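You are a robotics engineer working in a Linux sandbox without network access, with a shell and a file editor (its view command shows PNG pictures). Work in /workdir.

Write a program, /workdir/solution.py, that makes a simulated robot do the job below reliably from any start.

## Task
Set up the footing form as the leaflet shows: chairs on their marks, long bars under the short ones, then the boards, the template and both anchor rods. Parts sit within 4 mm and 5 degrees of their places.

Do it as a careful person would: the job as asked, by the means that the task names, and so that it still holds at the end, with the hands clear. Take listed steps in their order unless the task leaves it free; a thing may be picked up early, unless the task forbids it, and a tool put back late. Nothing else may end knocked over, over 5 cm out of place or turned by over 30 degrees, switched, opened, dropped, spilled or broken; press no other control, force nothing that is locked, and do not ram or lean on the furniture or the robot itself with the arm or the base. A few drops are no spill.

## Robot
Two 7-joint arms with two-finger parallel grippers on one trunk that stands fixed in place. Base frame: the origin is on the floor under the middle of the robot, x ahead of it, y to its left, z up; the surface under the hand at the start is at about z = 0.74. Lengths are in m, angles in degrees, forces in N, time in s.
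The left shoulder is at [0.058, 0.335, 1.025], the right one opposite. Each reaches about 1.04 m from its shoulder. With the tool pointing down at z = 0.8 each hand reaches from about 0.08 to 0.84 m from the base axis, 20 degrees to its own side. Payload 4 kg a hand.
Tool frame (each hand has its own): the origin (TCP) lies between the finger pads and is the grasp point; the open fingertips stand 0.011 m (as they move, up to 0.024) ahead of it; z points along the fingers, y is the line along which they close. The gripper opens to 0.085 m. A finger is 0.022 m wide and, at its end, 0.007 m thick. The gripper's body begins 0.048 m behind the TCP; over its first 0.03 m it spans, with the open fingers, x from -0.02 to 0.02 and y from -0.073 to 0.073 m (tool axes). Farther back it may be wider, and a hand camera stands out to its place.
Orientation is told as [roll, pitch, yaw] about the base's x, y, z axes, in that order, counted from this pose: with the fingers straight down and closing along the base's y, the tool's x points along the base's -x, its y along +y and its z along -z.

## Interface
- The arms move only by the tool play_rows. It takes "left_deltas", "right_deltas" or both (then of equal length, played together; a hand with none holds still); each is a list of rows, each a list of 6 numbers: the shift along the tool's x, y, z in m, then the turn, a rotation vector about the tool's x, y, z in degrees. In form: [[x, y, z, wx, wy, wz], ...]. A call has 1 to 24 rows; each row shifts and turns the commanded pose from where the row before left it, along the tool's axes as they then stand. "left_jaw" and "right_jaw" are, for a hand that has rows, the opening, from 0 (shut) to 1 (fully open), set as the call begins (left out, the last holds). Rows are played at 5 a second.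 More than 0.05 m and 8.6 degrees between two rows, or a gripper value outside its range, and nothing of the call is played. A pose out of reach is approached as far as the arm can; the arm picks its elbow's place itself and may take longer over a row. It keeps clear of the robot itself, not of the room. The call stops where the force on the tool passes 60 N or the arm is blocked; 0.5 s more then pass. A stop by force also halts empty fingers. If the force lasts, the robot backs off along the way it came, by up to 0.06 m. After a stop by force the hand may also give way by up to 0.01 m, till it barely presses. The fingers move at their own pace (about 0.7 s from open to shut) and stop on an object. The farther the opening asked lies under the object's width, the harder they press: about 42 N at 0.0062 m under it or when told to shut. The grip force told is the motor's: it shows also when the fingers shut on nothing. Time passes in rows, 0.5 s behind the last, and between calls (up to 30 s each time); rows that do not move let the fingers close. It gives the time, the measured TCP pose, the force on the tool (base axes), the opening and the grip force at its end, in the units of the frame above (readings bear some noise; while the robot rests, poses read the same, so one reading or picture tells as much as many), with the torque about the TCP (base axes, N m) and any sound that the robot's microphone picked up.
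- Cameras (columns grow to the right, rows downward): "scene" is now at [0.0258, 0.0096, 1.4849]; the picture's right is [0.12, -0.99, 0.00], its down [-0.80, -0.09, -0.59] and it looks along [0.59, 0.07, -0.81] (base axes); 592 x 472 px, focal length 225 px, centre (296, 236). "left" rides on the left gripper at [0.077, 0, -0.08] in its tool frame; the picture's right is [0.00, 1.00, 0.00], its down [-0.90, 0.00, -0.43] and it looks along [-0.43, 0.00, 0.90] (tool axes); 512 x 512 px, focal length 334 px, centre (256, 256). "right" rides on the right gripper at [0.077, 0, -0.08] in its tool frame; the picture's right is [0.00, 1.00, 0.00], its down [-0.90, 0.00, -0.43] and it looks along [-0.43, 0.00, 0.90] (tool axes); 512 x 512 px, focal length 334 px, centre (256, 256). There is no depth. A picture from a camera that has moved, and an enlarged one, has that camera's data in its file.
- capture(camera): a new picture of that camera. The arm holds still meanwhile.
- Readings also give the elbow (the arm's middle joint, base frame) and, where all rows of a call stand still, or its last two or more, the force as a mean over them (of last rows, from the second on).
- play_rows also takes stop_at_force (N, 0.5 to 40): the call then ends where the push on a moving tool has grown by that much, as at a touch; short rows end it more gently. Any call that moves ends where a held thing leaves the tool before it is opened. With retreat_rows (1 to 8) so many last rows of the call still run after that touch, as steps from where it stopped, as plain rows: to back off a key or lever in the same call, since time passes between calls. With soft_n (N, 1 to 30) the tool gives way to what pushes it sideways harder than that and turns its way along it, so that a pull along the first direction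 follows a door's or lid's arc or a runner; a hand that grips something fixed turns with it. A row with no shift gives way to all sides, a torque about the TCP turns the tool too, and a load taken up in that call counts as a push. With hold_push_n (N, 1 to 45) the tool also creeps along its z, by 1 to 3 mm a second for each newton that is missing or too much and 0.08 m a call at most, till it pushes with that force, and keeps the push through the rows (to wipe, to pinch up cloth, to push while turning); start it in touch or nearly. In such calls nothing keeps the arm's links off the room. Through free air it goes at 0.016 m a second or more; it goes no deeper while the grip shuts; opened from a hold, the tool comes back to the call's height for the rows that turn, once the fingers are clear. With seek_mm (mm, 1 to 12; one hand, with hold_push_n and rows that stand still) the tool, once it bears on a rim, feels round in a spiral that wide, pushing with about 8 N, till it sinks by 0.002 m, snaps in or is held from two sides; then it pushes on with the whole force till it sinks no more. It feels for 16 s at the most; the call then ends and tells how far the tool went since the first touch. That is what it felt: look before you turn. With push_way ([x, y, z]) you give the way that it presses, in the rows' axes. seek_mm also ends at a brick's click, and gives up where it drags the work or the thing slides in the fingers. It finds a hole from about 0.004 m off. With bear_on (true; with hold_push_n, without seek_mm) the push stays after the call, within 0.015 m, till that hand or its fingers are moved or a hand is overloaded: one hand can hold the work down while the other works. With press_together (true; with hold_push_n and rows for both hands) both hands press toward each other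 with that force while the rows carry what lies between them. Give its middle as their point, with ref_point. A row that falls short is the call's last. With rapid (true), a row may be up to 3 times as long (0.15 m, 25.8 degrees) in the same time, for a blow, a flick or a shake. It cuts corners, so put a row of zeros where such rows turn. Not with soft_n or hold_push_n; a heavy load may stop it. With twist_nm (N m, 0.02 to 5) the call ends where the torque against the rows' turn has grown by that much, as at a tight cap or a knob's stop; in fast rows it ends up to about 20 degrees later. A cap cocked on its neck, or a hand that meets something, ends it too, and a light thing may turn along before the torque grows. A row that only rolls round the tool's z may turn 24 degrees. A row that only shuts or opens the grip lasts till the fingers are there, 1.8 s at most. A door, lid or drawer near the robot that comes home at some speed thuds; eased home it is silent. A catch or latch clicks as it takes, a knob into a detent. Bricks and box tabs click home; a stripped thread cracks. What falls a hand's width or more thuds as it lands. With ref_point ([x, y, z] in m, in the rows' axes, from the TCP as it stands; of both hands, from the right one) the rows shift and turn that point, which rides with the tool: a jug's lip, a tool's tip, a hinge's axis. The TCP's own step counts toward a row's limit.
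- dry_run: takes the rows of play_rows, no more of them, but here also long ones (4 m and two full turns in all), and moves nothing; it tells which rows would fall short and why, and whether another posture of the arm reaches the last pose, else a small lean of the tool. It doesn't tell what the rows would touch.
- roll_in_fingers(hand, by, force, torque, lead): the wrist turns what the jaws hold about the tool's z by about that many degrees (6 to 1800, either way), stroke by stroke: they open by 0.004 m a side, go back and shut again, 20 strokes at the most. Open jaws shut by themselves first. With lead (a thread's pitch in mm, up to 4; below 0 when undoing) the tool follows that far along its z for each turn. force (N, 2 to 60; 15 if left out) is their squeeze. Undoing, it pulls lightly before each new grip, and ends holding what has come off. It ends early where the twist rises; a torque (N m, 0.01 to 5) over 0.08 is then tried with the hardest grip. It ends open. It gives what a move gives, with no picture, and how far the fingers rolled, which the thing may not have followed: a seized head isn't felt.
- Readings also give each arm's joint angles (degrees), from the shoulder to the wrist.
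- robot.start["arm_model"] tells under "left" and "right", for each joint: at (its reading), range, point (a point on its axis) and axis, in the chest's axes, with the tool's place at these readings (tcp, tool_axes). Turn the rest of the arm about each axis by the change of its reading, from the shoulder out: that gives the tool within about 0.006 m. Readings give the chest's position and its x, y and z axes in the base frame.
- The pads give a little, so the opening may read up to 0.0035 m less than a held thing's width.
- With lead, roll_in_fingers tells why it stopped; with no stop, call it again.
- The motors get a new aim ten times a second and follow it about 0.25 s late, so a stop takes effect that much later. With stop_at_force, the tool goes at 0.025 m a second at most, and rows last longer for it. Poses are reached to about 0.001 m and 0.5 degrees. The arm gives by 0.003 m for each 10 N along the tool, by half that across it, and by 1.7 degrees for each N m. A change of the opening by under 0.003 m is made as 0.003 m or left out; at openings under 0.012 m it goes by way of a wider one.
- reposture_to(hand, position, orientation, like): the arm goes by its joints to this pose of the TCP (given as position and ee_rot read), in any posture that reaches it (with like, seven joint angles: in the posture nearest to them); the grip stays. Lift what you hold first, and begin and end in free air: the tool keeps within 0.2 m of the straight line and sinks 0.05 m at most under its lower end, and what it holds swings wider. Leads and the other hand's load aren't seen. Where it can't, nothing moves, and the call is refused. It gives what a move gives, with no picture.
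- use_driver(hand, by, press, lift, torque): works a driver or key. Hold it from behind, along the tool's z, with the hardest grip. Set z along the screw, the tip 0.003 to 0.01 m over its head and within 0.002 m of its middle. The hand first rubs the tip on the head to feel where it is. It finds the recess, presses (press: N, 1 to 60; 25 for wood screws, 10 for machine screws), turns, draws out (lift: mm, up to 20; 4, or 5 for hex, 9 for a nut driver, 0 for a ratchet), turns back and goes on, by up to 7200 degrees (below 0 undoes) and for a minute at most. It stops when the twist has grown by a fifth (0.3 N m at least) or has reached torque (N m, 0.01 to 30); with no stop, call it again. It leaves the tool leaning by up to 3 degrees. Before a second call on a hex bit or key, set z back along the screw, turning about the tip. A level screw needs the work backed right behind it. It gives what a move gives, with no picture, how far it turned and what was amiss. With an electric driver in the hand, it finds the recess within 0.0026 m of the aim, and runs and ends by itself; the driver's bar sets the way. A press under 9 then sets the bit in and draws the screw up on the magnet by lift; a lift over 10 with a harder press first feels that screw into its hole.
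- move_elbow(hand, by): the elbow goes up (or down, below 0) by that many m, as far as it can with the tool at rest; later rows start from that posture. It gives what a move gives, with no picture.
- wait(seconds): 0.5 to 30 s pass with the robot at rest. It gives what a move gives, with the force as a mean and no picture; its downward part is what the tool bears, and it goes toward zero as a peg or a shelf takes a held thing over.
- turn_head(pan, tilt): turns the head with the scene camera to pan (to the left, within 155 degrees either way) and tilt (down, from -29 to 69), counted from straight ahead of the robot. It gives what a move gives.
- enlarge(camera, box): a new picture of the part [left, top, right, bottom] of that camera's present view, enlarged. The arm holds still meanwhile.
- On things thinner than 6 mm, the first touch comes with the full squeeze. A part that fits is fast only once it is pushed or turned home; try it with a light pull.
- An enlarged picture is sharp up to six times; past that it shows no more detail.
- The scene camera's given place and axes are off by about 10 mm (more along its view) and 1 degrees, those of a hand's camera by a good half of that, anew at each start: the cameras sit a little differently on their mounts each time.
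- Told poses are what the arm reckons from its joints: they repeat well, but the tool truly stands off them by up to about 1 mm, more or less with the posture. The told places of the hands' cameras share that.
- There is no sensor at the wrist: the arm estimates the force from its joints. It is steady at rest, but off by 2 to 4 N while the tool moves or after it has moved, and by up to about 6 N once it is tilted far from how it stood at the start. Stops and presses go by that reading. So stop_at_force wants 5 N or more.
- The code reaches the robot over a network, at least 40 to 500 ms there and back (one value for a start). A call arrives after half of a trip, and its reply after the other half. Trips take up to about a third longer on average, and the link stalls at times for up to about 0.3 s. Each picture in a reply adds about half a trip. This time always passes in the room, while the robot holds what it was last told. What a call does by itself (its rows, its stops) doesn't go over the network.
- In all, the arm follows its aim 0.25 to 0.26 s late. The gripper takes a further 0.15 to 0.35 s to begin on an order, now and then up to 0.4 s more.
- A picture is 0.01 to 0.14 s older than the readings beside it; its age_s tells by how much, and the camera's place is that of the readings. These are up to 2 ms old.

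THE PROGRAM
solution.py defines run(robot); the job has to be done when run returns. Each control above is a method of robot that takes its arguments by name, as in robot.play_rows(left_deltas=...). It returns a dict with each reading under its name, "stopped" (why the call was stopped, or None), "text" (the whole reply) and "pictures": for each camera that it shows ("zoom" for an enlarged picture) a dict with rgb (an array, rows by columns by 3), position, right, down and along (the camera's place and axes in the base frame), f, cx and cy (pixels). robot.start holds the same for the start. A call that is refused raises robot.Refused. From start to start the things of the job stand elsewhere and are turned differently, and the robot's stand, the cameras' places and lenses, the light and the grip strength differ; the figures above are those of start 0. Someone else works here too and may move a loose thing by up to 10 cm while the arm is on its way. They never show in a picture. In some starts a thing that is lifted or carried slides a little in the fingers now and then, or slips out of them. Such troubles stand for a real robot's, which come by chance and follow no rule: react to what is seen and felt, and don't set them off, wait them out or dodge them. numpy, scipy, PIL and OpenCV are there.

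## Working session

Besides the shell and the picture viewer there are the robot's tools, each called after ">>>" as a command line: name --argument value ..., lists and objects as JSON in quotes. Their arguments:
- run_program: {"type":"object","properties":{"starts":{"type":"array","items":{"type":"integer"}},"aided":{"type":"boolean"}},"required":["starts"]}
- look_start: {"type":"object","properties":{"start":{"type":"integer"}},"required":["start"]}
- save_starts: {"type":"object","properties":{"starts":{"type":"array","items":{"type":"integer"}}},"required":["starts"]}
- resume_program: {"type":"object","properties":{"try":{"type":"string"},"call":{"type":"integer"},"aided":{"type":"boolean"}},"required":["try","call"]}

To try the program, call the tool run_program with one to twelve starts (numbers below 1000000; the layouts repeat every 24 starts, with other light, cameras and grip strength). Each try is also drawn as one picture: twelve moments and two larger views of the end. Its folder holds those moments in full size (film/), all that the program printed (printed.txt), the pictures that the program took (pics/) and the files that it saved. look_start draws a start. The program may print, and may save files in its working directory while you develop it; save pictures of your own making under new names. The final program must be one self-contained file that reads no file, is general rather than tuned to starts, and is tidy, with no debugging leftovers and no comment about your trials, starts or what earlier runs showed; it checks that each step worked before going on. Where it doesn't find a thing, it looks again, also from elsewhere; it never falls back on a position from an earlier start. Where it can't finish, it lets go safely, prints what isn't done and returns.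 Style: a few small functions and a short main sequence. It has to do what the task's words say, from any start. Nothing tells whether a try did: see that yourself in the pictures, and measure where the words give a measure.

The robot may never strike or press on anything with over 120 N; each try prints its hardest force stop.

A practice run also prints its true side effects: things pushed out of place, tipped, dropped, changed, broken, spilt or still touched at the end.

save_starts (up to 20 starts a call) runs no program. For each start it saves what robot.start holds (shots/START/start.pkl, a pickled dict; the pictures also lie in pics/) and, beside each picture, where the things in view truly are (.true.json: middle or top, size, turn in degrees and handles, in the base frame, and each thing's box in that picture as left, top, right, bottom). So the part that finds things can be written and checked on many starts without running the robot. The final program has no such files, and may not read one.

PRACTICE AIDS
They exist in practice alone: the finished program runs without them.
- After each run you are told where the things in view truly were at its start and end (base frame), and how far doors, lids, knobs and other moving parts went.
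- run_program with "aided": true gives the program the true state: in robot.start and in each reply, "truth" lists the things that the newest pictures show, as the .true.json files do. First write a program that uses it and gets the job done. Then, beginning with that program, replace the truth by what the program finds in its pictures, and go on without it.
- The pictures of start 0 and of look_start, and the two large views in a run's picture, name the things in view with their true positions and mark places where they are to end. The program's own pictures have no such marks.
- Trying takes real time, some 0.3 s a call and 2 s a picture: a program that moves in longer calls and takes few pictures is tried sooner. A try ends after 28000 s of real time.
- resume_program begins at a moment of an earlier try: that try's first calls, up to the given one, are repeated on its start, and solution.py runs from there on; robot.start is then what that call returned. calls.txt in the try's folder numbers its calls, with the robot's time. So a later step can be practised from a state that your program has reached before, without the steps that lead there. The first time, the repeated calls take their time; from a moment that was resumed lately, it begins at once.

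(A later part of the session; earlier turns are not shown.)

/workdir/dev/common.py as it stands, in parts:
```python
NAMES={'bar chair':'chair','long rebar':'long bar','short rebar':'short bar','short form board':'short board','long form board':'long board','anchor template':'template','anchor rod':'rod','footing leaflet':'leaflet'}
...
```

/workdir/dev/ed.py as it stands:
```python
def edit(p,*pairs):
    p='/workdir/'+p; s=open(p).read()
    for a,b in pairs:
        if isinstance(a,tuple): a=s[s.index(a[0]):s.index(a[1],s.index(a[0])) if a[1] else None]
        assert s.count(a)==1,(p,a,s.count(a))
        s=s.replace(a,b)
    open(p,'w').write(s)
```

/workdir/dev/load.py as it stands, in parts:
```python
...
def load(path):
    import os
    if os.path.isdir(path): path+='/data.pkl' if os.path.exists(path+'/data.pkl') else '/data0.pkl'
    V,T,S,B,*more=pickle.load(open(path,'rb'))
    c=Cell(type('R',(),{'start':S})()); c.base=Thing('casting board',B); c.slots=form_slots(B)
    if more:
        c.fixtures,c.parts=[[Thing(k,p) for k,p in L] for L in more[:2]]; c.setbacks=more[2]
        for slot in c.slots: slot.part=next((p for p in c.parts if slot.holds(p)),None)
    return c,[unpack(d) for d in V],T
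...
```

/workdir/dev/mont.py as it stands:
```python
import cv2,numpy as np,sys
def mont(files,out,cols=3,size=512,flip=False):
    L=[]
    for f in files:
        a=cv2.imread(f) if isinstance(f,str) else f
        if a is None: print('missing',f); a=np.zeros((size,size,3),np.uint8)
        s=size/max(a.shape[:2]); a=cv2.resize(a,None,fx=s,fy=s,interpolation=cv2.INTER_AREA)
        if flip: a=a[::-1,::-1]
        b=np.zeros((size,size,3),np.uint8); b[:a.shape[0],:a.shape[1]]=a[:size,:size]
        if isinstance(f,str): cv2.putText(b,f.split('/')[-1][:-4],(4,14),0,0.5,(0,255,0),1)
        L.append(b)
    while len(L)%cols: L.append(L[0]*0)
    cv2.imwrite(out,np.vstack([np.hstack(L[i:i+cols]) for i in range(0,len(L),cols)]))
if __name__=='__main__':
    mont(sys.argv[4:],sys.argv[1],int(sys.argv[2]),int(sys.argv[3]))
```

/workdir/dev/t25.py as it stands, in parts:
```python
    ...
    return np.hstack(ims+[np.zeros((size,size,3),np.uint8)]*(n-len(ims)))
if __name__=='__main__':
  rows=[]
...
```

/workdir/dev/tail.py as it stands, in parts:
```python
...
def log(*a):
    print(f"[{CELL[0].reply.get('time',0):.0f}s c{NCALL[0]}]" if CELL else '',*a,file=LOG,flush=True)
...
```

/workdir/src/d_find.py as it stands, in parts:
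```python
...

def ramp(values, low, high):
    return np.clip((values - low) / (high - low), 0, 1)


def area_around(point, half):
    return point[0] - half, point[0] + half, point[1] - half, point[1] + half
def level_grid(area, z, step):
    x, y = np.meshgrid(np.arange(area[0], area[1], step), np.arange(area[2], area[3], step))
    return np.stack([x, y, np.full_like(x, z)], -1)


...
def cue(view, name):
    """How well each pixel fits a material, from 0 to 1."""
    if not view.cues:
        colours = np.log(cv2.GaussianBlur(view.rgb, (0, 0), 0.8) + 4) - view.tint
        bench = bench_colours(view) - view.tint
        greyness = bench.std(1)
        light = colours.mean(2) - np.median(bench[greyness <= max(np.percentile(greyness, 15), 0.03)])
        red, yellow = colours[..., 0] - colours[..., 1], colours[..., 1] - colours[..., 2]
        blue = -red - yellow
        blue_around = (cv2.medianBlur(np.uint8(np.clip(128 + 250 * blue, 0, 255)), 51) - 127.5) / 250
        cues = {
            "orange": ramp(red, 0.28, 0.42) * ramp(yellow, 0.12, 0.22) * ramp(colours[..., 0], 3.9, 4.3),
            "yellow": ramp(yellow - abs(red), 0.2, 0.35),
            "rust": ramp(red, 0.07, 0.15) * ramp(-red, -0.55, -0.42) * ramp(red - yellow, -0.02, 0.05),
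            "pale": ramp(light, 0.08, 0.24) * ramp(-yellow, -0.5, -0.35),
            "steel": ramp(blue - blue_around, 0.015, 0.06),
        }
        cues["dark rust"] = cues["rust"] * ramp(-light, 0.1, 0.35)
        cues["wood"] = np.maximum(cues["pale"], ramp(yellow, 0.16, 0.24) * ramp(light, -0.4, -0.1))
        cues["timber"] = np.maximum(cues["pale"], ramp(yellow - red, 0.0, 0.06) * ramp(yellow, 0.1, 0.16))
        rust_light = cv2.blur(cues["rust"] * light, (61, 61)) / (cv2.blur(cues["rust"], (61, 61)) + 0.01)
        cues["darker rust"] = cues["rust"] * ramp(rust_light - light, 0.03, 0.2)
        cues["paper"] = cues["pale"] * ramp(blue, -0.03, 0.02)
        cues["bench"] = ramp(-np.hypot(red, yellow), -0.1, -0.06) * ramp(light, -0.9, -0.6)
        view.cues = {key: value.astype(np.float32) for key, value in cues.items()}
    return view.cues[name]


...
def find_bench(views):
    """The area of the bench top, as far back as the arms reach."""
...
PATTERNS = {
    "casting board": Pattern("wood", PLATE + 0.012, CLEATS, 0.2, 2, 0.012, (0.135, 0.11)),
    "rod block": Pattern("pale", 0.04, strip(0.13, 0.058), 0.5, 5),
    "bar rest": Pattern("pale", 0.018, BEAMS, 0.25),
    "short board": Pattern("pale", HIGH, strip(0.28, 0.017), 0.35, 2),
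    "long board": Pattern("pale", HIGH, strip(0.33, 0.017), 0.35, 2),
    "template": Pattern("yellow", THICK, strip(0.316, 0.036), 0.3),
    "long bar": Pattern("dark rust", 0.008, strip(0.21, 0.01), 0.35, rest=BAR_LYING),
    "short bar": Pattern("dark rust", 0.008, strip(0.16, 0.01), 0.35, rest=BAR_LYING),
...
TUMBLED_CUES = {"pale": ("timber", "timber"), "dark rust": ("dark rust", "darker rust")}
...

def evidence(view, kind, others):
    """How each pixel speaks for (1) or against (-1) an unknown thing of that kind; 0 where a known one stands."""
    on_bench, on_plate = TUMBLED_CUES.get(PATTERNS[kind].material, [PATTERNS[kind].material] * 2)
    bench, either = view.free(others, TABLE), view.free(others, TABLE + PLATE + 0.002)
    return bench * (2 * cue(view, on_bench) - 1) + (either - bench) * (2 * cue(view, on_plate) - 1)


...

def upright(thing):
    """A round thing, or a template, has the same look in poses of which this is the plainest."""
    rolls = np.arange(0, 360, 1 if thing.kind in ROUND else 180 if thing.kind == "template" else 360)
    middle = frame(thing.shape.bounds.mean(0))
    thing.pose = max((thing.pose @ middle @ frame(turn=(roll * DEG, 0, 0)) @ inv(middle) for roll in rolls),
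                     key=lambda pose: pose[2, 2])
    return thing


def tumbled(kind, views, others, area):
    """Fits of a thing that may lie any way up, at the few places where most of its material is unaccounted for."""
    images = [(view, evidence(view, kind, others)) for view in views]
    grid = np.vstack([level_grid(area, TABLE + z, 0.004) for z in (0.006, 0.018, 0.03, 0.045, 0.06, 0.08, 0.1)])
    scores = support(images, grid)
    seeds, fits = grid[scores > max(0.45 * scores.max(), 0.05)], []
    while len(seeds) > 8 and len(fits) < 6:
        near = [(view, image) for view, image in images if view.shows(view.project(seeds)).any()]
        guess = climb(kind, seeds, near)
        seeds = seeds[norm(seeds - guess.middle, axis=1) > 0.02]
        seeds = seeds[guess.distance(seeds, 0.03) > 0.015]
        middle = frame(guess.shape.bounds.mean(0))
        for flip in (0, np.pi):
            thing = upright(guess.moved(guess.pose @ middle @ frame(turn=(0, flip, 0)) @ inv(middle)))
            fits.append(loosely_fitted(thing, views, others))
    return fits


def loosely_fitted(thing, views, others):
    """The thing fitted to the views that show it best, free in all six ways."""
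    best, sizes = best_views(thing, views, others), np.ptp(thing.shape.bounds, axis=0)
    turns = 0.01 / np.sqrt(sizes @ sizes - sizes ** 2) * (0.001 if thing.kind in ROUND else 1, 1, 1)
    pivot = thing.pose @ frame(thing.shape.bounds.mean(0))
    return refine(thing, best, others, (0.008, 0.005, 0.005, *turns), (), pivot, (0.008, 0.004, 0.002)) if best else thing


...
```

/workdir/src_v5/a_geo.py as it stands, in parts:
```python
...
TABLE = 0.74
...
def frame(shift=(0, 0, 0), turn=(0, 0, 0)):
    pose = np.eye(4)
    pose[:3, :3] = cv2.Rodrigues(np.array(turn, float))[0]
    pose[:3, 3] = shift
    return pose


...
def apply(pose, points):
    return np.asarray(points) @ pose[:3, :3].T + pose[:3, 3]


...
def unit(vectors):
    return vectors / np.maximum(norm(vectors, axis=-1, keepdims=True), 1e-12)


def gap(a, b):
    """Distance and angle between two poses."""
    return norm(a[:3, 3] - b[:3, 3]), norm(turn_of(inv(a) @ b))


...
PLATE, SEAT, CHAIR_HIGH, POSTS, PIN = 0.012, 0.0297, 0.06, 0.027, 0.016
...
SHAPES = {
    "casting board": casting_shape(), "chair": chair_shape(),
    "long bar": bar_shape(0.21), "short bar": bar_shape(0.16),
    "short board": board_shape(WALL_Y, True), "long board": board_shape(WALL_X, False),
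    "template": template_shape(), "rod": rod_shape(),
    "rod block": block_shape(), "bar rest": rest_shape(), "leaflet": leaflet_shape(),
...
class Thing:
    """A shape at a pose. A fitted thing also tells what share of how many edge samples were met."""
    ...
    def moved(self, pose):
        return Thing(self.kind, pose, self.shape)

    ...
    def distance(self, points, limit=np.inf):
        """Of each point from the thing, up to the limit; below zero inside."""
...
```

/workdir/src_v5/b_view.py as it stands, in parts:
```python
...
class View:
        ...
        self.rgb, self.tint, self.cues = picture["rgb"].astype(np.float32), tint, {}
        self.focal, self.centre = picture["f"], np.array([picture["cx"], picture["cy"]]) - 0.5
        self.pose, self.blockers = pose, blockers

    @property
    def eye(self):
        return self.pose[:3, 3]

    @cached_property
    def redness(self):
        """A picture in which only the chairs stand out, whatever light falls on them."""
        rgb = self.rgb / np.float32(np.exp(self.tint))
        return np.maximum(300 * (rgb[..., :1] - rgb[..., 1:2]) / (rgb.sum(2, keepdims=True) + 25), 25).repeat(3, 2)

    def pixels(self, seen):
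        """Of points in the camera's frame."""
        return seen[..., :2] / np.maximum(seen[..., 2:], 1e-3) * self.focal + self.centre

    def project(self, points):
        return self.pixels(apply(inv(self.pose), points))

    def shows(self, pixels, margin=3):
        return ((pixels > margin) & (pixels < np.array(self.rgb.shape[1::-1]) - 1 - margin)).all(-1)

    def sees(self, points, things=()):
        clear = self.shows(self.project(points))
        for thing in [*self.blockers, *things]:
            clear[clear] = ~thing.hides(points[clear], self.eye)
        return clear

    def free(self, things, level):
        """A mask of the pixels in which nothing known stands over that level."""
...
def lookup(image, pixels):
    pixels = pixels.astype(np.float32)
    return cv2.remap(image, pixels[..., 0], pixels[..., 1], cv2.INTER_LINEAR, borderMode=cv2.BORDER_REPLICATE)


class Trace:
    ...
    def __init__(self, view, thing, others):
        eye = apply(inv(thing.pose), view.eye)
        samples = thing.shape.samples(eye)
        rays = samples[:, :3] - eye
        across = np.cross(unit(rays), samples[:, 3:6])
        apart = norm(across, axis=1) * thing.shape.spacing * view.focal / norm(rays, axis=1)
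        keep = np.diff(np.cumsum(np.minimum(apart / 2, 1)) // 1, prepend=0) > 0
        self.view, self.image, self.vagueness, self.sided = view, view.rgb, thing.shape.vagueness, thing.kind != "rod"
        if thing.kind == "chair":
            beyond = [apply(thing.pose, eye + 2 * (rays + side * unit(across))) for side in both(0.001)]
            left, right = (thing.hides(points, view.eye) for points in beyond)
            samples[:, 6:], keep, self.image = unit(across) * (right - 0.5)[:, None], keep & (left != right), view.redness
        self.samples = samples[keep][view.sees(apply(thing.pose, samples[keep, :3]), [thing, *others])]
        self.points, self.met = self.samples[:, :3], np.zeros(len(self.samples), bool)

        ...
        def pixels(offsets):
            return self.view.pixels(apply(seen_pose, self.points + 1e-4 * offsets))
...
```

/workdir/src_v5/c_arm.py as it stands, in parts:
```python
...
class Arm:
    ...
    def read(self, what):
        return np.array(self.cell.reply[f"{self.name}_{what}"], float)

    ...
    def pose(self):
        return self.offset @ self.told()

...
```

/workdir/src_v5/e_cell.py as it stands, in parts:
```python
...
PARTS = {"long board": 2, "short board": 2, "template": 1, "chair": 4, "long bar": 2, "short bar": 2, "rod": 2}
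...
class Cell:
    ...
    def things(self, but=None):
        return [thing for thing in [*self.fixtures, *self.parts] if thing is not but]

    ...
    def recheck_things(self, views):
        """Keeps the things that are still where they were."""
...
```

```bash
cd /workdir; sed -i 's/c.setbacks=more\[2\]/c.setbacks=more[2]; c.fixtures[:1]=[c.base]/' dev/load.py; python3 dev/t25.py runs/019_start107/data2.pkl:short_bar runs/019_start111/data6.pkl:chair runs/019_start113/data3.pkl:chair runs/019_start102/data6.pkl:long_board runs/019_start102/data3.pkl:long_board runs/019_start102/data12.pkl:long_board
```

```text
runs/019_start107/data2.pkl:short_bar missing 1 2.0s
    short bar [386.4 746.9  92.4] dy38.6 s0.09/14 up [-0.47  0.    0.88] cred False clash False
    short bar [488.3 826.7  32.8] dy36.0 s0.00/11 up [-0.48 -0.    0.88] cred False clash False
    short bar [488.3 826.8  32.8] dy36.0 s0.00/11 up [0.48 0.   0.88] cred False clash False
    short bar [488.3 826.7  32.8] dy36.0 s0.00/11 up [-0.48 -0.    0.88] cred False clash False
runs/019_start111/data6.pkl:chair missing 1 2.6s
    chair [-145.3 -556.3   27.4] dy0.2 s0.26/225 up [ 0.17 -0.62  0.76] cred False clash False
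    chair [ 287.5 -558.5   35.5] dy-14.7 s0.22/220 up [-0.42 -0.61 -0.67] cred False clash False
    chair [-146.7 -557.    36.9] dy25.9 s0.18/169 up [-0.13 -0.56 -0.82] cred False clash False
    chair [ 285.1 -552.8   37.4] dy4.6 s0.20/264 up [ 0.38 -0.62  0.69] cred False clash False
runs/019_start113/data3.pkl:chair missing 1 2.4s
    chair [-106.7 -652.9   33. ] dy42.3 s0.07/308 up [-0.36  0.66  0.65] cred False clash False
    chair [-113.6 -655.8   31.8] dy40.6 s0.06/324 up [ 0.43  0.59 -0.68] cred False clash False
    chair [ -99.9 -670.7   28.9] dy32.9 s0.02/306 up [ 0.58  0.47 -0.66] cred False clash False
    chair [ -99.9 -670.7   28.9] dy32.9 s0.02/306 up [ 0.58  0.47 -0.66] cred False clash False
runs/019_start102/data6.pkl:long_board missing 1 3.1s
    long board [ 0.5 -1.   2.5] dy0.3 s0.81/893 up [-0.    1.   -0.01] cred True clash False
    long board [0.4 0.3 1.1] dy0.8 s0.61/794 up [0.01 1.   0.08] cred False clash False
    long board [1.3 0.5 8.8] dy0.1 s0.59/854 up [-0.01  0.96 -0.29] cred False clash False
    long board [ 3.6  1.2 12.8] dy0.9 s0.38/821 up [0.02 0.9  0.44] cred False clash False
runs/019_start102/data3.pkl:long_board missing 1 3.1s
    long board [17.1  7.7 -4.9] dy1.2 s0.62/698 up [ 0.   1.  -0.1] cred False clash False
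    long board [16.9 10.8 -8.5] dy0.3 s0.58/747 up [-0.02  0.98  0.18] cred False clash False
    long board [-13.3 -28.8  45.5] dy41.6 s0.28/737 up [ 0.13 -0.05 -0.99] cred False clash False
    long board [-14.3 -28.2  39.9] dy-0.6 s0.28/680 up [-0.11 -0.04  0.99] cred False clash False
runs/019_start102/data12.pkl:long_board missing 1 3.2s
    long board [-5.9 -8.5 12.6] dy1.4 s0.49/1023 up [ 0.01  0.95 -0.33] cred False clash False
    long board [-5.2 -8.2 14.1] dy0.1 s0.48/1002 up [-0.01  0.86  0.51] cred False clash False
    long board [  8.6 -30.3  47.7] dy-1.0 s0.42/836 up [0.06 0.01 1.  ] cred False clash False
    long board [  9.2 -28.5  49.7] dy70.4 s0.36/855 up [-0.03  0.02 -1.  ] cred False clash False
```

View /tmp/crop.jpg

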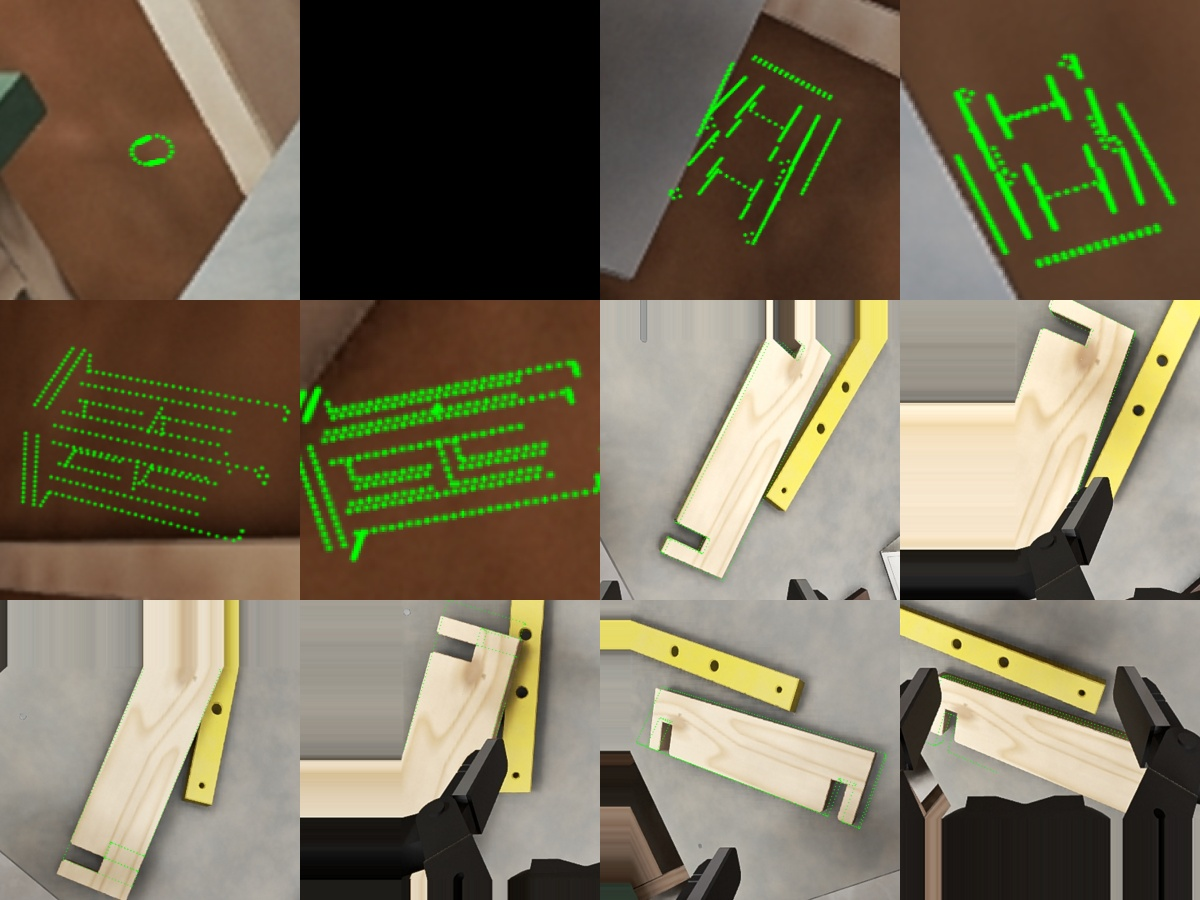

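```bash
cd /workdir; cat > /tmp/e.py <<'E'
exec(open('dev/ed.py').read())
edit('src/d_find.py',
(('def evidence(','def upright('),'''def evidence(view, kind, others, bench):
    """How each pixel speaks for (1) or against (-1) an unknown thing of that kind; 0 where it cannot tell."""
    material, level = PATTERNS[kind].material, TABLE + PLATE + 0.002
    on_bench, on_plate = (2 * cue(view, name) - 1 for name in TUMBLED_CUES.get(material, [material] * 2))
    values = np.where(view.free([other for other in others if other.kind == "casting board"], TABLE), on_bench, on_plate)
    alike = [other for other in others if other.kind not in PARTS or PATTERNS[other.kind].material == material]
    values = np.where(view.free(others, level), values, np.maximum(values, 0) * view.free(alike, level))
    rays = np.dstack([*(np.indices(values.shape)[::-1] - view.centre[:, None, None]), np.full(values.shape, view.focal)])
    rays = rays @ view.pose[:3, :3].T
    ground = view.eye[:2] + rays[..., :2] * (TABLE - view.eye[2]) / np.minimum(rays[..., 2:], -1)
    return np.float32(values * ((ground > bench[::2]) & (ground < np.add(bench[1::2], (0.1, 0)))).all(2))


def climb(kind, seeds, images):
    """The thing in the pose whose outline takes in the most evidence, out of many tried through the seed points."""
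    chance, count = np.random.default_rng(0), 2000
    bounds, boxes = SHAPES[kind].bounds, np.array(SHAPES[kind].boxes)
    middle, size, volumes = bounds.mean(0), bounds[1] - bounds[0], np.ptp(boxes, axis=1).prod(1)
    body = chance.uniform(*chance.choice(boxes, 1000, p=volumes / volumes.sum()).transpose(1, 0, 2)) - middle
    turns = Rotation.from_euler("xyz", chance.uniform(-1, 1, (count, 3)) * (np.pi, 0.3, np.pi))
    places = chance.choice(seeds, count) - turns.apply(chance.choice(body, count))
    for step, kept in zip(np.geomspace(0.012, 0.001, 24), np.geomspace(200, 4, 24).astype(int)):
        axes = turns.inv().as_matrix()
        points = body[:np.clip(10000 // kept, 60, len(body))] @ axes + places[:, None]
        scores = -200 * np.maximum(TABLE - 0.001 - points[..., 2], 0).max(1)
        for view, image in images:
            outline = 1 if kind == "chair" else abs(axes @ unit(view.eye - places)[..., None])[..., 0] @ (size.min() / size)
            scores += outline * lookup(image, view.project(points)).mean(1)
        scores = scores.reshape(count, -1)
        best = (np.arange(count) * scores.shape[1] + scores.argmax(1))[np.argsort(-scores.max(1))[:kept]].repeat(8)
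        steps = chance.normal(0, step, (2, len(best), 3)) * (np.arange(len(best)) % 8 > 0)[:, None]
        steps *= chance.integers(0, 2, steps.shape)
        places, count = places[best] + turns[best].apply(steps[0]), kept
        turns = turns[best] * Rotation.from_rotvec(2 * steps[1] / np.sqrt(size @ size - size ** 2))
    return Thing(kind, frame(places[0], turns[0].as_rotvec()) @ frame(-middle))


'''),
(('def tumbled(','def loosely_fitted('),'''def tumbled(kind, views, others, bench):
    """Fits of a thing that may lie any way up, at the few places where its material is unaccounted for."""
    images = [(view, evidence(view, kind, others, bench)) for view in views]
    grid = np.vstack([level_grid(bench, TABLE + z, 0.004) for z in (0.006, 0.018, 0.03, 0.045, 0.06, 0.08, 0.1)])
    values = np.array([lookup(image, view.project(grid)) for view, image in images])
    scores = values.sum(0) / ((values != 0).sum(0) + 1.5)
    seeds, fits = grid[scores > max(0.45 * scores.max(), 0.05)], []
    while len(seeds) > 8 and len(fits) < 6:
        guess = climb(kind, seeds, [(view, image) for view, image in images if view.shows(view.project(seeds)).any()])
        seeds, middle = seeds[guess.distance(seeds, 0.03) > 0.02], frame(guess.shape.bounds.mean(0))
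        for flip in (0, np.pi):
            thing = upright(guess.moved(guess.pose @ middle @ frame(turn=(0, flip, 0)) @ inv(middle)))
            fits.append(loosely_fitted(thing, views, others))
    return fits


'''),
('''ramp(yellow - red, 0.0, 0.06) * ramp(yellow, 0.1, 0.16))''','''ramp(yellow - red, 0.0, 0.06) * ramp(yellow, 0.1, 0.16))'''),
)
edit('src/b_view.py',
('''        self.view, self.image, self.vagueness, self.sided = view, view.rgb, thing.shape.vagueness, thing.kind != "rod"
''','''        self.view, self.image, self.vagueness = view, view.rgb, thing.shape.vagueness
        self.sided = thing.kind == "chair" or not (thing.kind == "rod" or thing.fallen)
'''))
E
python3 /tmp/e.py; python3 dev/t25.py runs/019_start107/data2.pkl:short_bar runs/019_start111/data6.pkl:chair runs/019_start113/data3.pkl:chair runs/019_start102/data6.pkl:long_board runs/019_start102/data3.pkl:long_board runs/019_start102/data12.pkl:long_board
```

```text
runs/019_start107/data2.pkl:short_bar missing 1 4.3s
    short bar [-16.3 129.9  -8.5] dy85.9 s0.86/93 up [ 0.   -0.01  1.  ] cred True clash True
    short bar [-16.3 129.9  -8.5] dy85.9 s0.84/92 up [-0.    0.01  1.  ] cred True clash True
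    short bar [-18.1  77.2  -9.5] dy85.8 s0.83/76 up [-0.01 -0.    1.  ] cred False clash True
    short bar [-18.2  77.3  -9.5] dy85.8 s0.83/76 up [0.01 0.   1.  ] cred False clash True
runs/019_start111/data6.pkl:chair missing 1 2.9s
    chair [ 0.5 -0.1 -1. ] dy-11.0 s0.77/424 up [-0.97 -0.1  -0.2 ] cred True clash False
    chair [ 0.3 -0.5 -4.6] dy-1.2 s0.63/437 up [ 0.02  0.99 -0.14] cred True clash False
    chair [ 0.5  0.1 -7.3] dy-43.2 s0.59/451 up [-0.69  0.72 -0.1 ] cred False clash True
    chair [-0.9 -5.1 -6. ] dy4.3 s0.57/431 up [ 0.99 -0.07  0.1 ] cred False clash True
runs/019_start113/data3.pkl:chair missing 1 2.0s
    chair [ 2.9 -1.2 -6.3] dy-5.2 s0.83/612 up [-0.09  0.99 -0.11] cred False clash True
    chair [-0.1 -0.2 -0.6] dy0.5 s0.87/161 up [0.   0.03 1.  ] cred False clash True
    chair [  8.1   1.4 -11.2] dy9.0 s0.51/518 up [0.17 0.97 0.15] cred False clash True
    chair [  2.9  -0.8 -10.1] dy29.4 s0.46/310 up [ 0.06 -0.1  -0.99] cred False clash True
runs/019_start102/data6.pkl:long_board missing 1 4.1s
    long board [-0.1  0.5  1.4] dy0.3 s0.95/873 up [-0.    1.    0.02] cred True clash False
    long board [-0.1  0.5  1.4] dy0.3 s0.95/873 up [-0.    1.    0.02] cred True clash False
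    long board [0.6 0.2 0.4] dy0.8 s0.75/835 up [0.   1.   0.02] cred True clash False
    long board [0.6 0.2 0.4] dy0.8 s0.75/835 up [0.   1.   0.02] cred True clash False
runs/019_start102/data3.pkl:long_board missing 1 4.1s
    long board [-0.7 -0.4  1.2] dy1.6 s0.96/721 up [-0.02 -0.99  0.13] cred True clash False
    long board [-0.3 -1.7  0.7] dy1.5 s0.91/727 up [0.02 0.99 0.13] cred True clash False
    long board [-0.7 -0.6 -2.3] dy1.9 s0.84/684 up [-0.02 -1.   -0.04] cred True clash False
    long board [-0.6 -0.3 -0.5] dy-0.6 s0.71/729 up [ 0.02 -0.99 -0.11] cred True clash False
runs/019_start102/data12.pkl:long_board missing 1 4.4s
    long board [-0.3 -0.   0.1] dy0.5 s0.98/1023 up [-0. -1.  0.] cred True clash False
    long board [-0.3 -0.1  0.1] dy0.5 s0.98/1025 up [0. 1. 0.] cred True clash False
    long board [-0.3 -0.   0. ] dy0.5 s0.98/1025 up [0. 1. 0.] cred True clash False
    long board [-0.1  0.  -0.2] dy0.4 s0.77/1059 up [ 0.   -1.    0.01] cred True clash False
```

```bash
cd /workdir; cat > /tmp/t.py <<'E'
exec(open('dev/t25.py').read().split("if __name__")[0])
rows=[]
for p,kind,P in (('runs/019_start107/data2.pkl','short bar',None),('runs/019_start113/data3.pkl','chair',None)):
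    c,vs,T=load(p); c.bench=find_bench(vs[:3]); c.recheck_things(vs)
    print([ (t.kind,t.middle.round(3)) for t in c.parts if t.kind in (kind,'long bar')]); print([(t['centre'],t['yaw'],t['tilt']) for t in T if NAMES.get(t['name'])==kind])
    P=min([np.array(t['centre']) for t in T if NAMES.get(t['name'])==kind],key=lambda x:norm(x-(c.base.at if kind!='chair' else (0.773,0.227,0.77))))
    R=0.12 if kind!='chair' else 0.05; a=[];b=[]
    for v in sorted([v for v in vs if v.sees(P[None])[0]],key=lambda v:norm(v.eye-P)/v.focal)[:6]:
        h=int(R*v.focal/norm(v.eye-P)); e=evidence(v,kind,c.things(),c.bench)
        cut=lambda im:cv2.resize(cv2.getRectSubPix(im,(2*h,2*h),tuple(map(float,v.project(P)))),(220,220))
        a.append(cut(v.rgb[...,::-1].astype(np.uint8))); b.append(cut(cv2.cvtColor(np.uint8(e*127+128),cv2.COLOR_GRAY2BGR)))
    for L in (a,b): rows.append(np.hstack(L+[L[0]*0]*(6-len(L))))
cv2.imwrite('/tmp/crop.jpg',np.vstack(rows))
E
python3 /tmp/t.py
```

```text
[('short bar', array([ 0.583, -0.253,  0.759])), ('long bar', array([0.693, 0.107, 0.788])), ('long bar', array([0.592, 0.112, 0.788]))]
[([0.611, 0.004, 0.758], 1.0, 157), ([0.583, -0.254, 0.759], 4.0, 4)]
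[('long bar', array([ 0.585, -0.216,  0.759])), ('long bar', array([ 0.586, -0.133,  0.759])), ('chair', array([0.71 , 0.17 , 0.782])), ('chair', array([0.705, 0.021, 0.782])), ('chair', array([0.611, 0.173, 0.782]))]
[([0.706, 0.021, 0.782], -2.0, 0), ([0.773, 0.227, 0.769], -73.0, 97), ([0.709, 0.171, 0.782], -2.0, 0), ([0.61, 0.174, 0.782], 178.0, 0)]
```

View /tmp/crop.jpg

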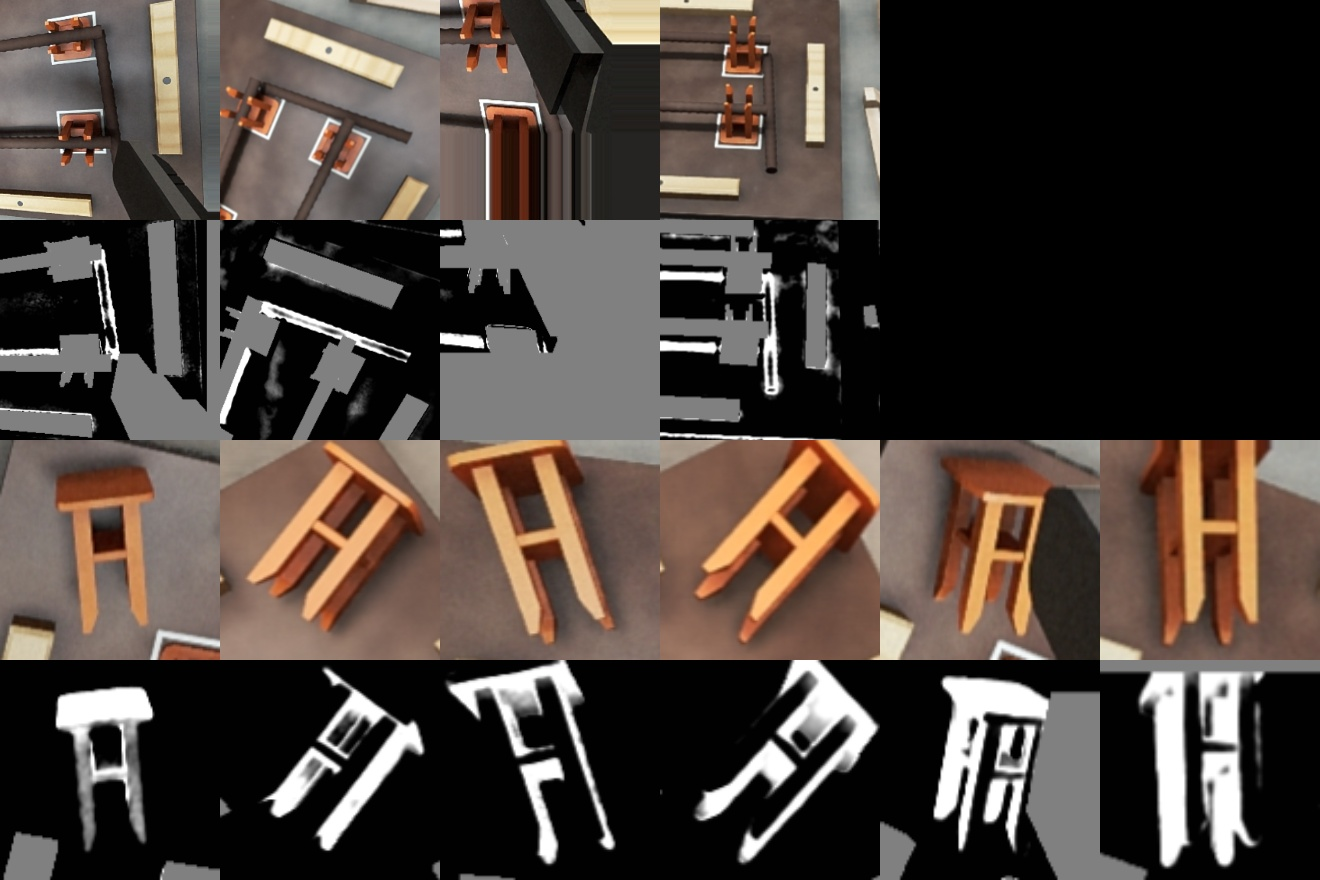

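```bash
cd /workdir; cat > /tmp/t.py <<'E'
exec(open('dev/t25.py').read().split("if __name__")[0])
for p,P in (('runs/019_start113/data3.pkl',(0.773,0.227,0.77)),):
    c,vs,T=load(p); P=np.array(P)
    for v in [v for v in vs if v.sees(P[None])[0]]:
        h=int(0.03*v.focal/norm(v.eye-P)); im=cv2.getRectSubPix(v.rgb,(2*h,2*h),tuple(map(float,v.project(P)))).reshape(-1,3)
        L=np.log(im+4)-v.tint; m=(L[:,0]-L[:,2]>0.5); br=m&(im[:,1]>np.percentile(im[m,1],80))
        print(v.tint.round(2),np.median(im[br],0),'red',np.percentile((L[:,0]-L[:,1])[br],[10,50]).round(2),'yellow',np.percentile((L[:,1]-L[:,2])[br],[10,50]).round(2))
# wood statistics
for p in ['runs/019_start113/data3.pkl','runs/019_start102/data6.pkl','runs/019_start107/data2.pkl','runs/019_start111/data2.pkl']:
    c,vs,T=load(p); A=[]
    for v in vs:
        for t in c.parts:
            if 'board' in t.kind:
                Q=apply(t.pose,t.shape.core); Q=Q[v.sees(Q,c.things(but=t))]
                if len(Q): px=lookup(v.rgb,v.project(Q)[None])[0]; L=np.log(px+4)-v.tint; A.append(np.c_[px[:,0],L[:,0]-L[:,1],L[:,1]-L[:,2]])
    A=np.vstack(A)
    for lo,hi in ((0,120),(120,190),(190,256)):
        m=(A[:,0]>lo)&(A[:,0]<=hi); print(p[-14:],lo,m.sum(),'red',np.percentile(A[m,1],[10,50,95]).round(2),'yellow',np.percentile(A[m,2],[10,50,95]).round(2),'y-r',np.percentile(A[m,2]-A[m,1],[10,50]).round(2))
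E
python3 /tmp/t.py
```

```text
[ 0.1   0.01 -0.1 ] [245.9767  169.8459   93.70491] red [0.23 0.27] yellow [0.35 0.48]
[ 0.1   0.01 -0.1 ] [246.75922 169.99335  96.49908] red [0.22 0.27] yellow [0.35 0.45]
[ 0.02  0.01 -0.03] [234.16939 176.15292 105.12276] red [0.24 0.26] yellow [0.35 0.46]
[ 0.02  0.01 -0.03] [210.57968 147.3352   97.36541] red [0.29 0.33] yellow [0.27 0.36]
[ 0.02  0.01 -0.03] [232.77667 178.78064 108.78353] red [0.22 0.24] yellow [0.37 0.44]
[ 0.02  0.01 -0.03] [228.53893 181.6026  124.38485] red [0.2  0.21] yellow [0.3  0.33]
[ 0.09  0.01 -0.1 ] [205.32227  131.46361   86.385544] red [0.23 0.3 ] yellow [0.26 0.31]
[ 0.09  0.01 -0.1 ] [254.8399   190.05594  116.160095] red [0.19 0.2 ] yellow [0.34 0.38]
t113/data3.pkl 0 3016 red [0.18 0.22 0.31] yellow [0.18 0.24 0.39] y-r [-0.03  0.02]
t113/data3.pkl 120 3115 red [0.14 0.22 0.27] yellow [0.18 0.23 0.28] y-r [-0.03  0.01]
t113/data3.pkl 190 2238 red [-0.01  0.01  0.06] yellow [-0.    0.04  0.12] y-r [0.01 0.03]
t102/data6.pkl 0 3005 red [0.18 0.22 0.29] yellow [0.18 0.23 0.34] y-r [-0.04  0.01]
t102/data6.pkl 120 2832 red [0.03 0.22 0.28] yellow [0.06 0.21 0.3 ] y-r [-0.05  0.  ]
t102/data6.pkl 190 3568 red [0.01 0.04 0.09] yellow [0.05 0.08 0.15] y-r [0.03 0.05]
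t107/data2.pkl 0 3881 red [0.17 0.2  0.26] yellow [0.19 0.23 0.33] y-r [0.   0.04]
t107/data2.pkl 120 2184 red [0.13 0.21 0.24] yellow [0.16 0.21 0.25] y-r [-0.02  0.01]
t107/data2.pkl 190 2452 red [0.02 0.05 0.11] yellow [0.01 0.07 0.17] y-r [-0.02  0.02]
t111/data2.pkl 0 2195 red [0.16 0.21 0.28] yellow [0.18 0.23 0.35] y-r [0.   0.03]
t111/data2.pkl 120 3613 red [0.15 0.19 0.26] yellow [0.2  0.23 0.28] y-r [0.   0.04]
t111/data2.pkl 190 2541 red [0.03 0.05 0.1 ] yellow [0.05 0.08 0.15] y-r [0.02 0.03]
```

```bash
cd /workdir; cat dev/stock.py dev/t18.py | head -50; cat > /tmp/e.py <<'E'
exec(open('dev/ed.py').read())
edit('src/d_find.py',
('''ramp(yellow - red, 0.0, 0.06) * ramp(yellow, 0.1, 0.16))''','''ramp(yellow - red, -0.1, -0.05) * ramp(yellow, 0.13, 0.18))'''),
('''        cues["dark rust"] =''','''        cues["orange"] = np.maximum(cues["orange"], view.glare)
        cues["dark rust"] ='''),
('''cues["rust"] * ramp(rust_light - light, 0.03, 0.2)''','''cv2.morphologyEx(cues["rust"] * ramp(rust_light - light, 0.03, 0.2), cv2.MORPH_CLOSE,
                                               cv2.getStructuringElement(cv2.MORPH_ELLIPSE, (9, 9)))'''),
('''def ramp(values, low, high):
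    return np.clip((values - low) / (high - low), 0, 1)


''',''),
('def climb(kind, seeds, images):','def climb(kind, seeds, images, base):'),
('''        scores = -200 * np.maximum(TABLE - 0.001 - points[..., 2], 0).max(1)
''','''        floor = TABLE + PLATE * (abs(apply(inv(base.pose), points)[..., :2]) < base.shape.bounds[1, :2] - 0.003).all(2)
        scores = -200 * np.maximum(floor - 0.001 - points[..., 2], 0).max(1)
'''),
('''def evidence(view, kind, others, bench):''','''def evidence(view, kind, others, bench, base):'''),
('''view.free([other for other in others if other.kind == "casting board"], TABLE)''','''view.free([base], TABLE)'''),
('def tumbled(kind, views, others, bench):','def tumbled(kind, views, others, bench, base):'),
('evidence(view, kind, others, bench))','evidence(view, kind, others, bench, base))'),
('''        guess = climb(kind, seeds, [(view, image) for view, image in images if view.shows(view.project(seeds)).any()])
''','''        guess = climb(kind, seeds, [pair for pair in images if pair[0].shows(pair[0].project(seeds)).any()], base)
'''),
('len(fits) < 6','len(fits) < 8'),
)
edit('src/a_geo.py',('''def gap(a, b):''','''def ramp(values, low, high):
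    return np.clip((values - low) / (high - low), 0, 1)


def gap(a, b):'''))
edit('src/b_view.py',
(('''    @cached_property
    def redness''','    def pixels('),'''    @cached_property
    def glare(self):
        """Where orange is so brightly lit that it has lost most of its red."""
        red, green, blue = np.moveaxis(np.log(self.rgb + 4) - self.tint, 2, 0)
        return ramp(self.rgb[..., 0], 185, 205) * ramp(red - green, 0.12, 0.18) * ramp(green - blue, 0.22, 0.3)

    @cached_property
    def redness(self):
        """A picture in which only the chairs stand out, whatever light falls on them."""
        rgb = self.rgb / np.exp(self.tint)
        redness = np.maximum(300 * (rgb[..., 0] - rgb[..., 1]) / (rgb.sum(2) + 25), 25 + 45 * self.glare)
        return np.float32(np.dstack([redness] * 3))

'''))
E
python3 /tmp/e.py; sed -i 's/c.things(),c.bench)/c.things(),c.bench,c.base)/' dev/t25.py; python3 dev/t25.py runs/019_start107/data{2,3,4}.pkl:short_bar runs/019_start111/data{5,6}.pkl:chair runs/019_start113/data{1,3}.pkl:chair runs/019_start102/data3.pkl:long_board | awk '/^runs/{n=0} n++<4'
```

```text
# caches the stock of each survey
exec(open('dev/load.py').read())
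import os
os.makedirs('stock',exist_ok=True)
for path in sys.argv[1:]:
    c,vs,T=load(path); t0=time.time(); c.take_stock(vs); print(path,f'{time.time()-t0:.0f}s',f'min share {min(t.share for t in c.parts):.2f}',np.round(c.bench,3))
    for t in c.parts:
        e=min([norm(t.middle[:2]-x['centre'][:2]) for x in T if NAMES.get(x['name'])==t.kind] or [0])
        if e>0.004 or t.share<0.7: print('  ?',err(t,T))
    if len(c.parts)<15 or len(c.fixtures)<4: print('  MISSING',[k for k in PARTS if c.missing(k)],[f.kind for f in c.fixtures]); continue
    pk=lambda L:[(t.kind,t.pose) for t in L]
    pickle.dump((c.robot.start,pk(c.fixtures),pk(c.parts),c.bench),open(f"stock/{int(path.split('start')[1].split('/')[0])%24}.pkl",'wb'))
exec(open('dev/load.py').read())
import re
def cases(runs,kinds):
    for r in runs:
        for l in open(r+'/log.txt'):
            m=re.search(r'  track (.*?) \[.*#(\d+)',l)
            if m and 'SETBACK' not in l and m[1] in kinds: yield r,int(m[2]),loadm(f'{r}/m{int(m[2]):03d}.pkl')
def truth_of(t,T):
    m=[x for x in T[::-1] if NAMES.get(x['name'],x['name'])==t.kind]
    return min(m,key=lambda x:norm(t.middle-x['centre'])) if m else None
RUNS=['runs/016_start94','runs/015_start94','runs/015_start75','runs/015_start82','runs/015_start86']
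def study(kinds,tag='',show=False,sig=None):
  res={}
  for r,n,(vs,part,others,anchors,pivot,T) in cases(RUNS,kinds):
    x=truth_of(part,T)
    if x is None or norm(part.middle-x['centre'])>0.012 or (r[5:8]=='016' and n>19) or (r[5:]=='015_start94' and 46<=n<=50): continue
    start=part.moved(frame(x['centre']-part.middle)@part.pose); row=[]
    for V in (vs[:1],vs[1:],vs):
        f=refine(start,V,others,sig or SLID_IN_HAND,anchors,pivot,(0.004,0.0015,0.0015))
        row.append((*(pivot[:3,:3].T@(f.middle-x['centre'])*1000 if part.kind in ('rod','chair') else (f.middle-x['centre'])@np.c_[part.pose[:3,0]*np.sign(part.pose[:3,0]@pivot[:3,0]),part.pose[:3,1],(0,0,1)]*1000),f.share,f.count))
    res.setdefault(part.kind,[]).append(row)
    if show: print(r[5:],n,part.kind,np.round(row,1).tolist())
  for k,A in res.items():
    A=np.array(A); print(tag,k,len(A))
    for j,nm in enumerate(('hand ','scene','both ')): print('   ',nm,'rms',np.round(np.sqrt((A[:,j,:3]**2).mean(0)),1),'mean',np.round(A[:,j].mean(0),2).tolist())
if __name__=='__main__': study(sys.argv[1].split(','),show=len(sys.argv)>2)
runs/019_start107/data2.pkl:short_bar missing 1 6.2s
    short bar [-19.3  76.4  -9.1] dy85.6 s0.89/101 up [0.01 0.01 1.  ] cred True clash True
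    short bar [-19.1  76.4  -9.1] dy85.6 s0.87/102 up [-0.01 -0.01  1.  ] cred True clash True
    short bar [ 0.4  0.3 -0.6] dy-0.4 s0.88/285 up [-0.    0.01  1.  ] cred True clash False
runs/019_start107/data3.pkl:short_bar missing 1 5.9s
    short bar [-19.4  77.8  -7.3] dy86.2 s0.85/38 up [-0.02 -0.    1.  ] cred False clash True
    short bar [-20.4  77.5  -6.3] dy86.0 s0.84/39 up [0.01 0.   1.  ] cred False clash True
    short bar [ 51.3 -55.3 -50.2] dy-89.6 s0.73/73 up [-0. -0.  1.] cred False clash True
runs/019_start107/data4.pkl:short_bar missing 1 5.9s
    short bar [ 0.3  0.9 -0.2] dy-0.3 s0.94/318 up [-0.  0.  1.] cred True clash False
    short bar [ 0.4  0.9 -0.2] dy-0.3 s0.94/319 up [ 0. -0.  1.] cred True clash False
    short bar [ 0.4  0.9 -0.1] dy-0.3 s0.94/319 up [0.   0.01 1.  ] cred True clash False
runs/019_start111/data5.pkl:chair missing 1 3.7s
    chair [ 0.7  0.7 -0.3] dy-1.0 s0.83/469 up [-0.    0.99 -0.11] cred True clash False
    chair [-12.9  -1.1  17. ] dy-0.5 s0.60/354 up [0.08 0.04 1.  ] cred False clash False
    chair [-2.4 -1.  -1.6] dy-3.5 s0.51/381 up [-0.05  0.99  0.13] cred False clash False
runs/019_start111/data6.pkl:chair missing 1 4.2s
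    chair [ 0.5  0.4 -0. ] dy-1.0 s0.85/538 up [ 0.    0.99 -0.13] cred True clash False
    chair [ 0.5  0.4 -0. ] dy-1.0 s0.85/538 up [ 0.    0.99 -0.13] cred True clash False
    chair [ 0.5  0.4 -0. ] dy-1.0 s0.85/538 up [ 0.    0.99 -0.13] cred True clash False
runs/019_start113/data1.pkl:chair missing 1 5.3s
    chair [ 1.5 -0.3 -1.1] dy1.2 s0.91/602 up [ 0.02  0.99 -0.1 ] cred True clash False
    chair [-0.2 -1.6 -0.7] dy-0.7 s0.92/363 up [0. 0. 1.] cred False clash True
    chair [ 0.7 -1.8 -3.2] dy-2.5 s0.95/272 up [-0.02  0.01  1.  ] cred False clash True
runs/019_start113/data3.pkl:chair missing 1 1.4s
    chair [ 1.   0.3 -1.1] dy-1.6 s0.92/635 up [-0.03  0.99 -0.11] cred True clash False
    chair [ 3.2  0.6 -2.1] dy4.5 s0.58/737 up [0.07 0.99 0.13] cred False clash False
runs/019_start102/data3.pkl:long_board missing 1 6.0s
    long board [-0.7 -0.4  1.1] dy1.6 s0.96/720 up [-0.02 -0.99  0.13] cred True clash False
    long board [-0.8  0.6 -4.8] dy2.0 s0.83/697 up [ 0.02  1.   -0.01] cred True clash False
    long board [-0.3 -2.2 -3.6] dy1.6 s0.72/688 up [ 0.03  1.   -0.04] cred True clash False
```

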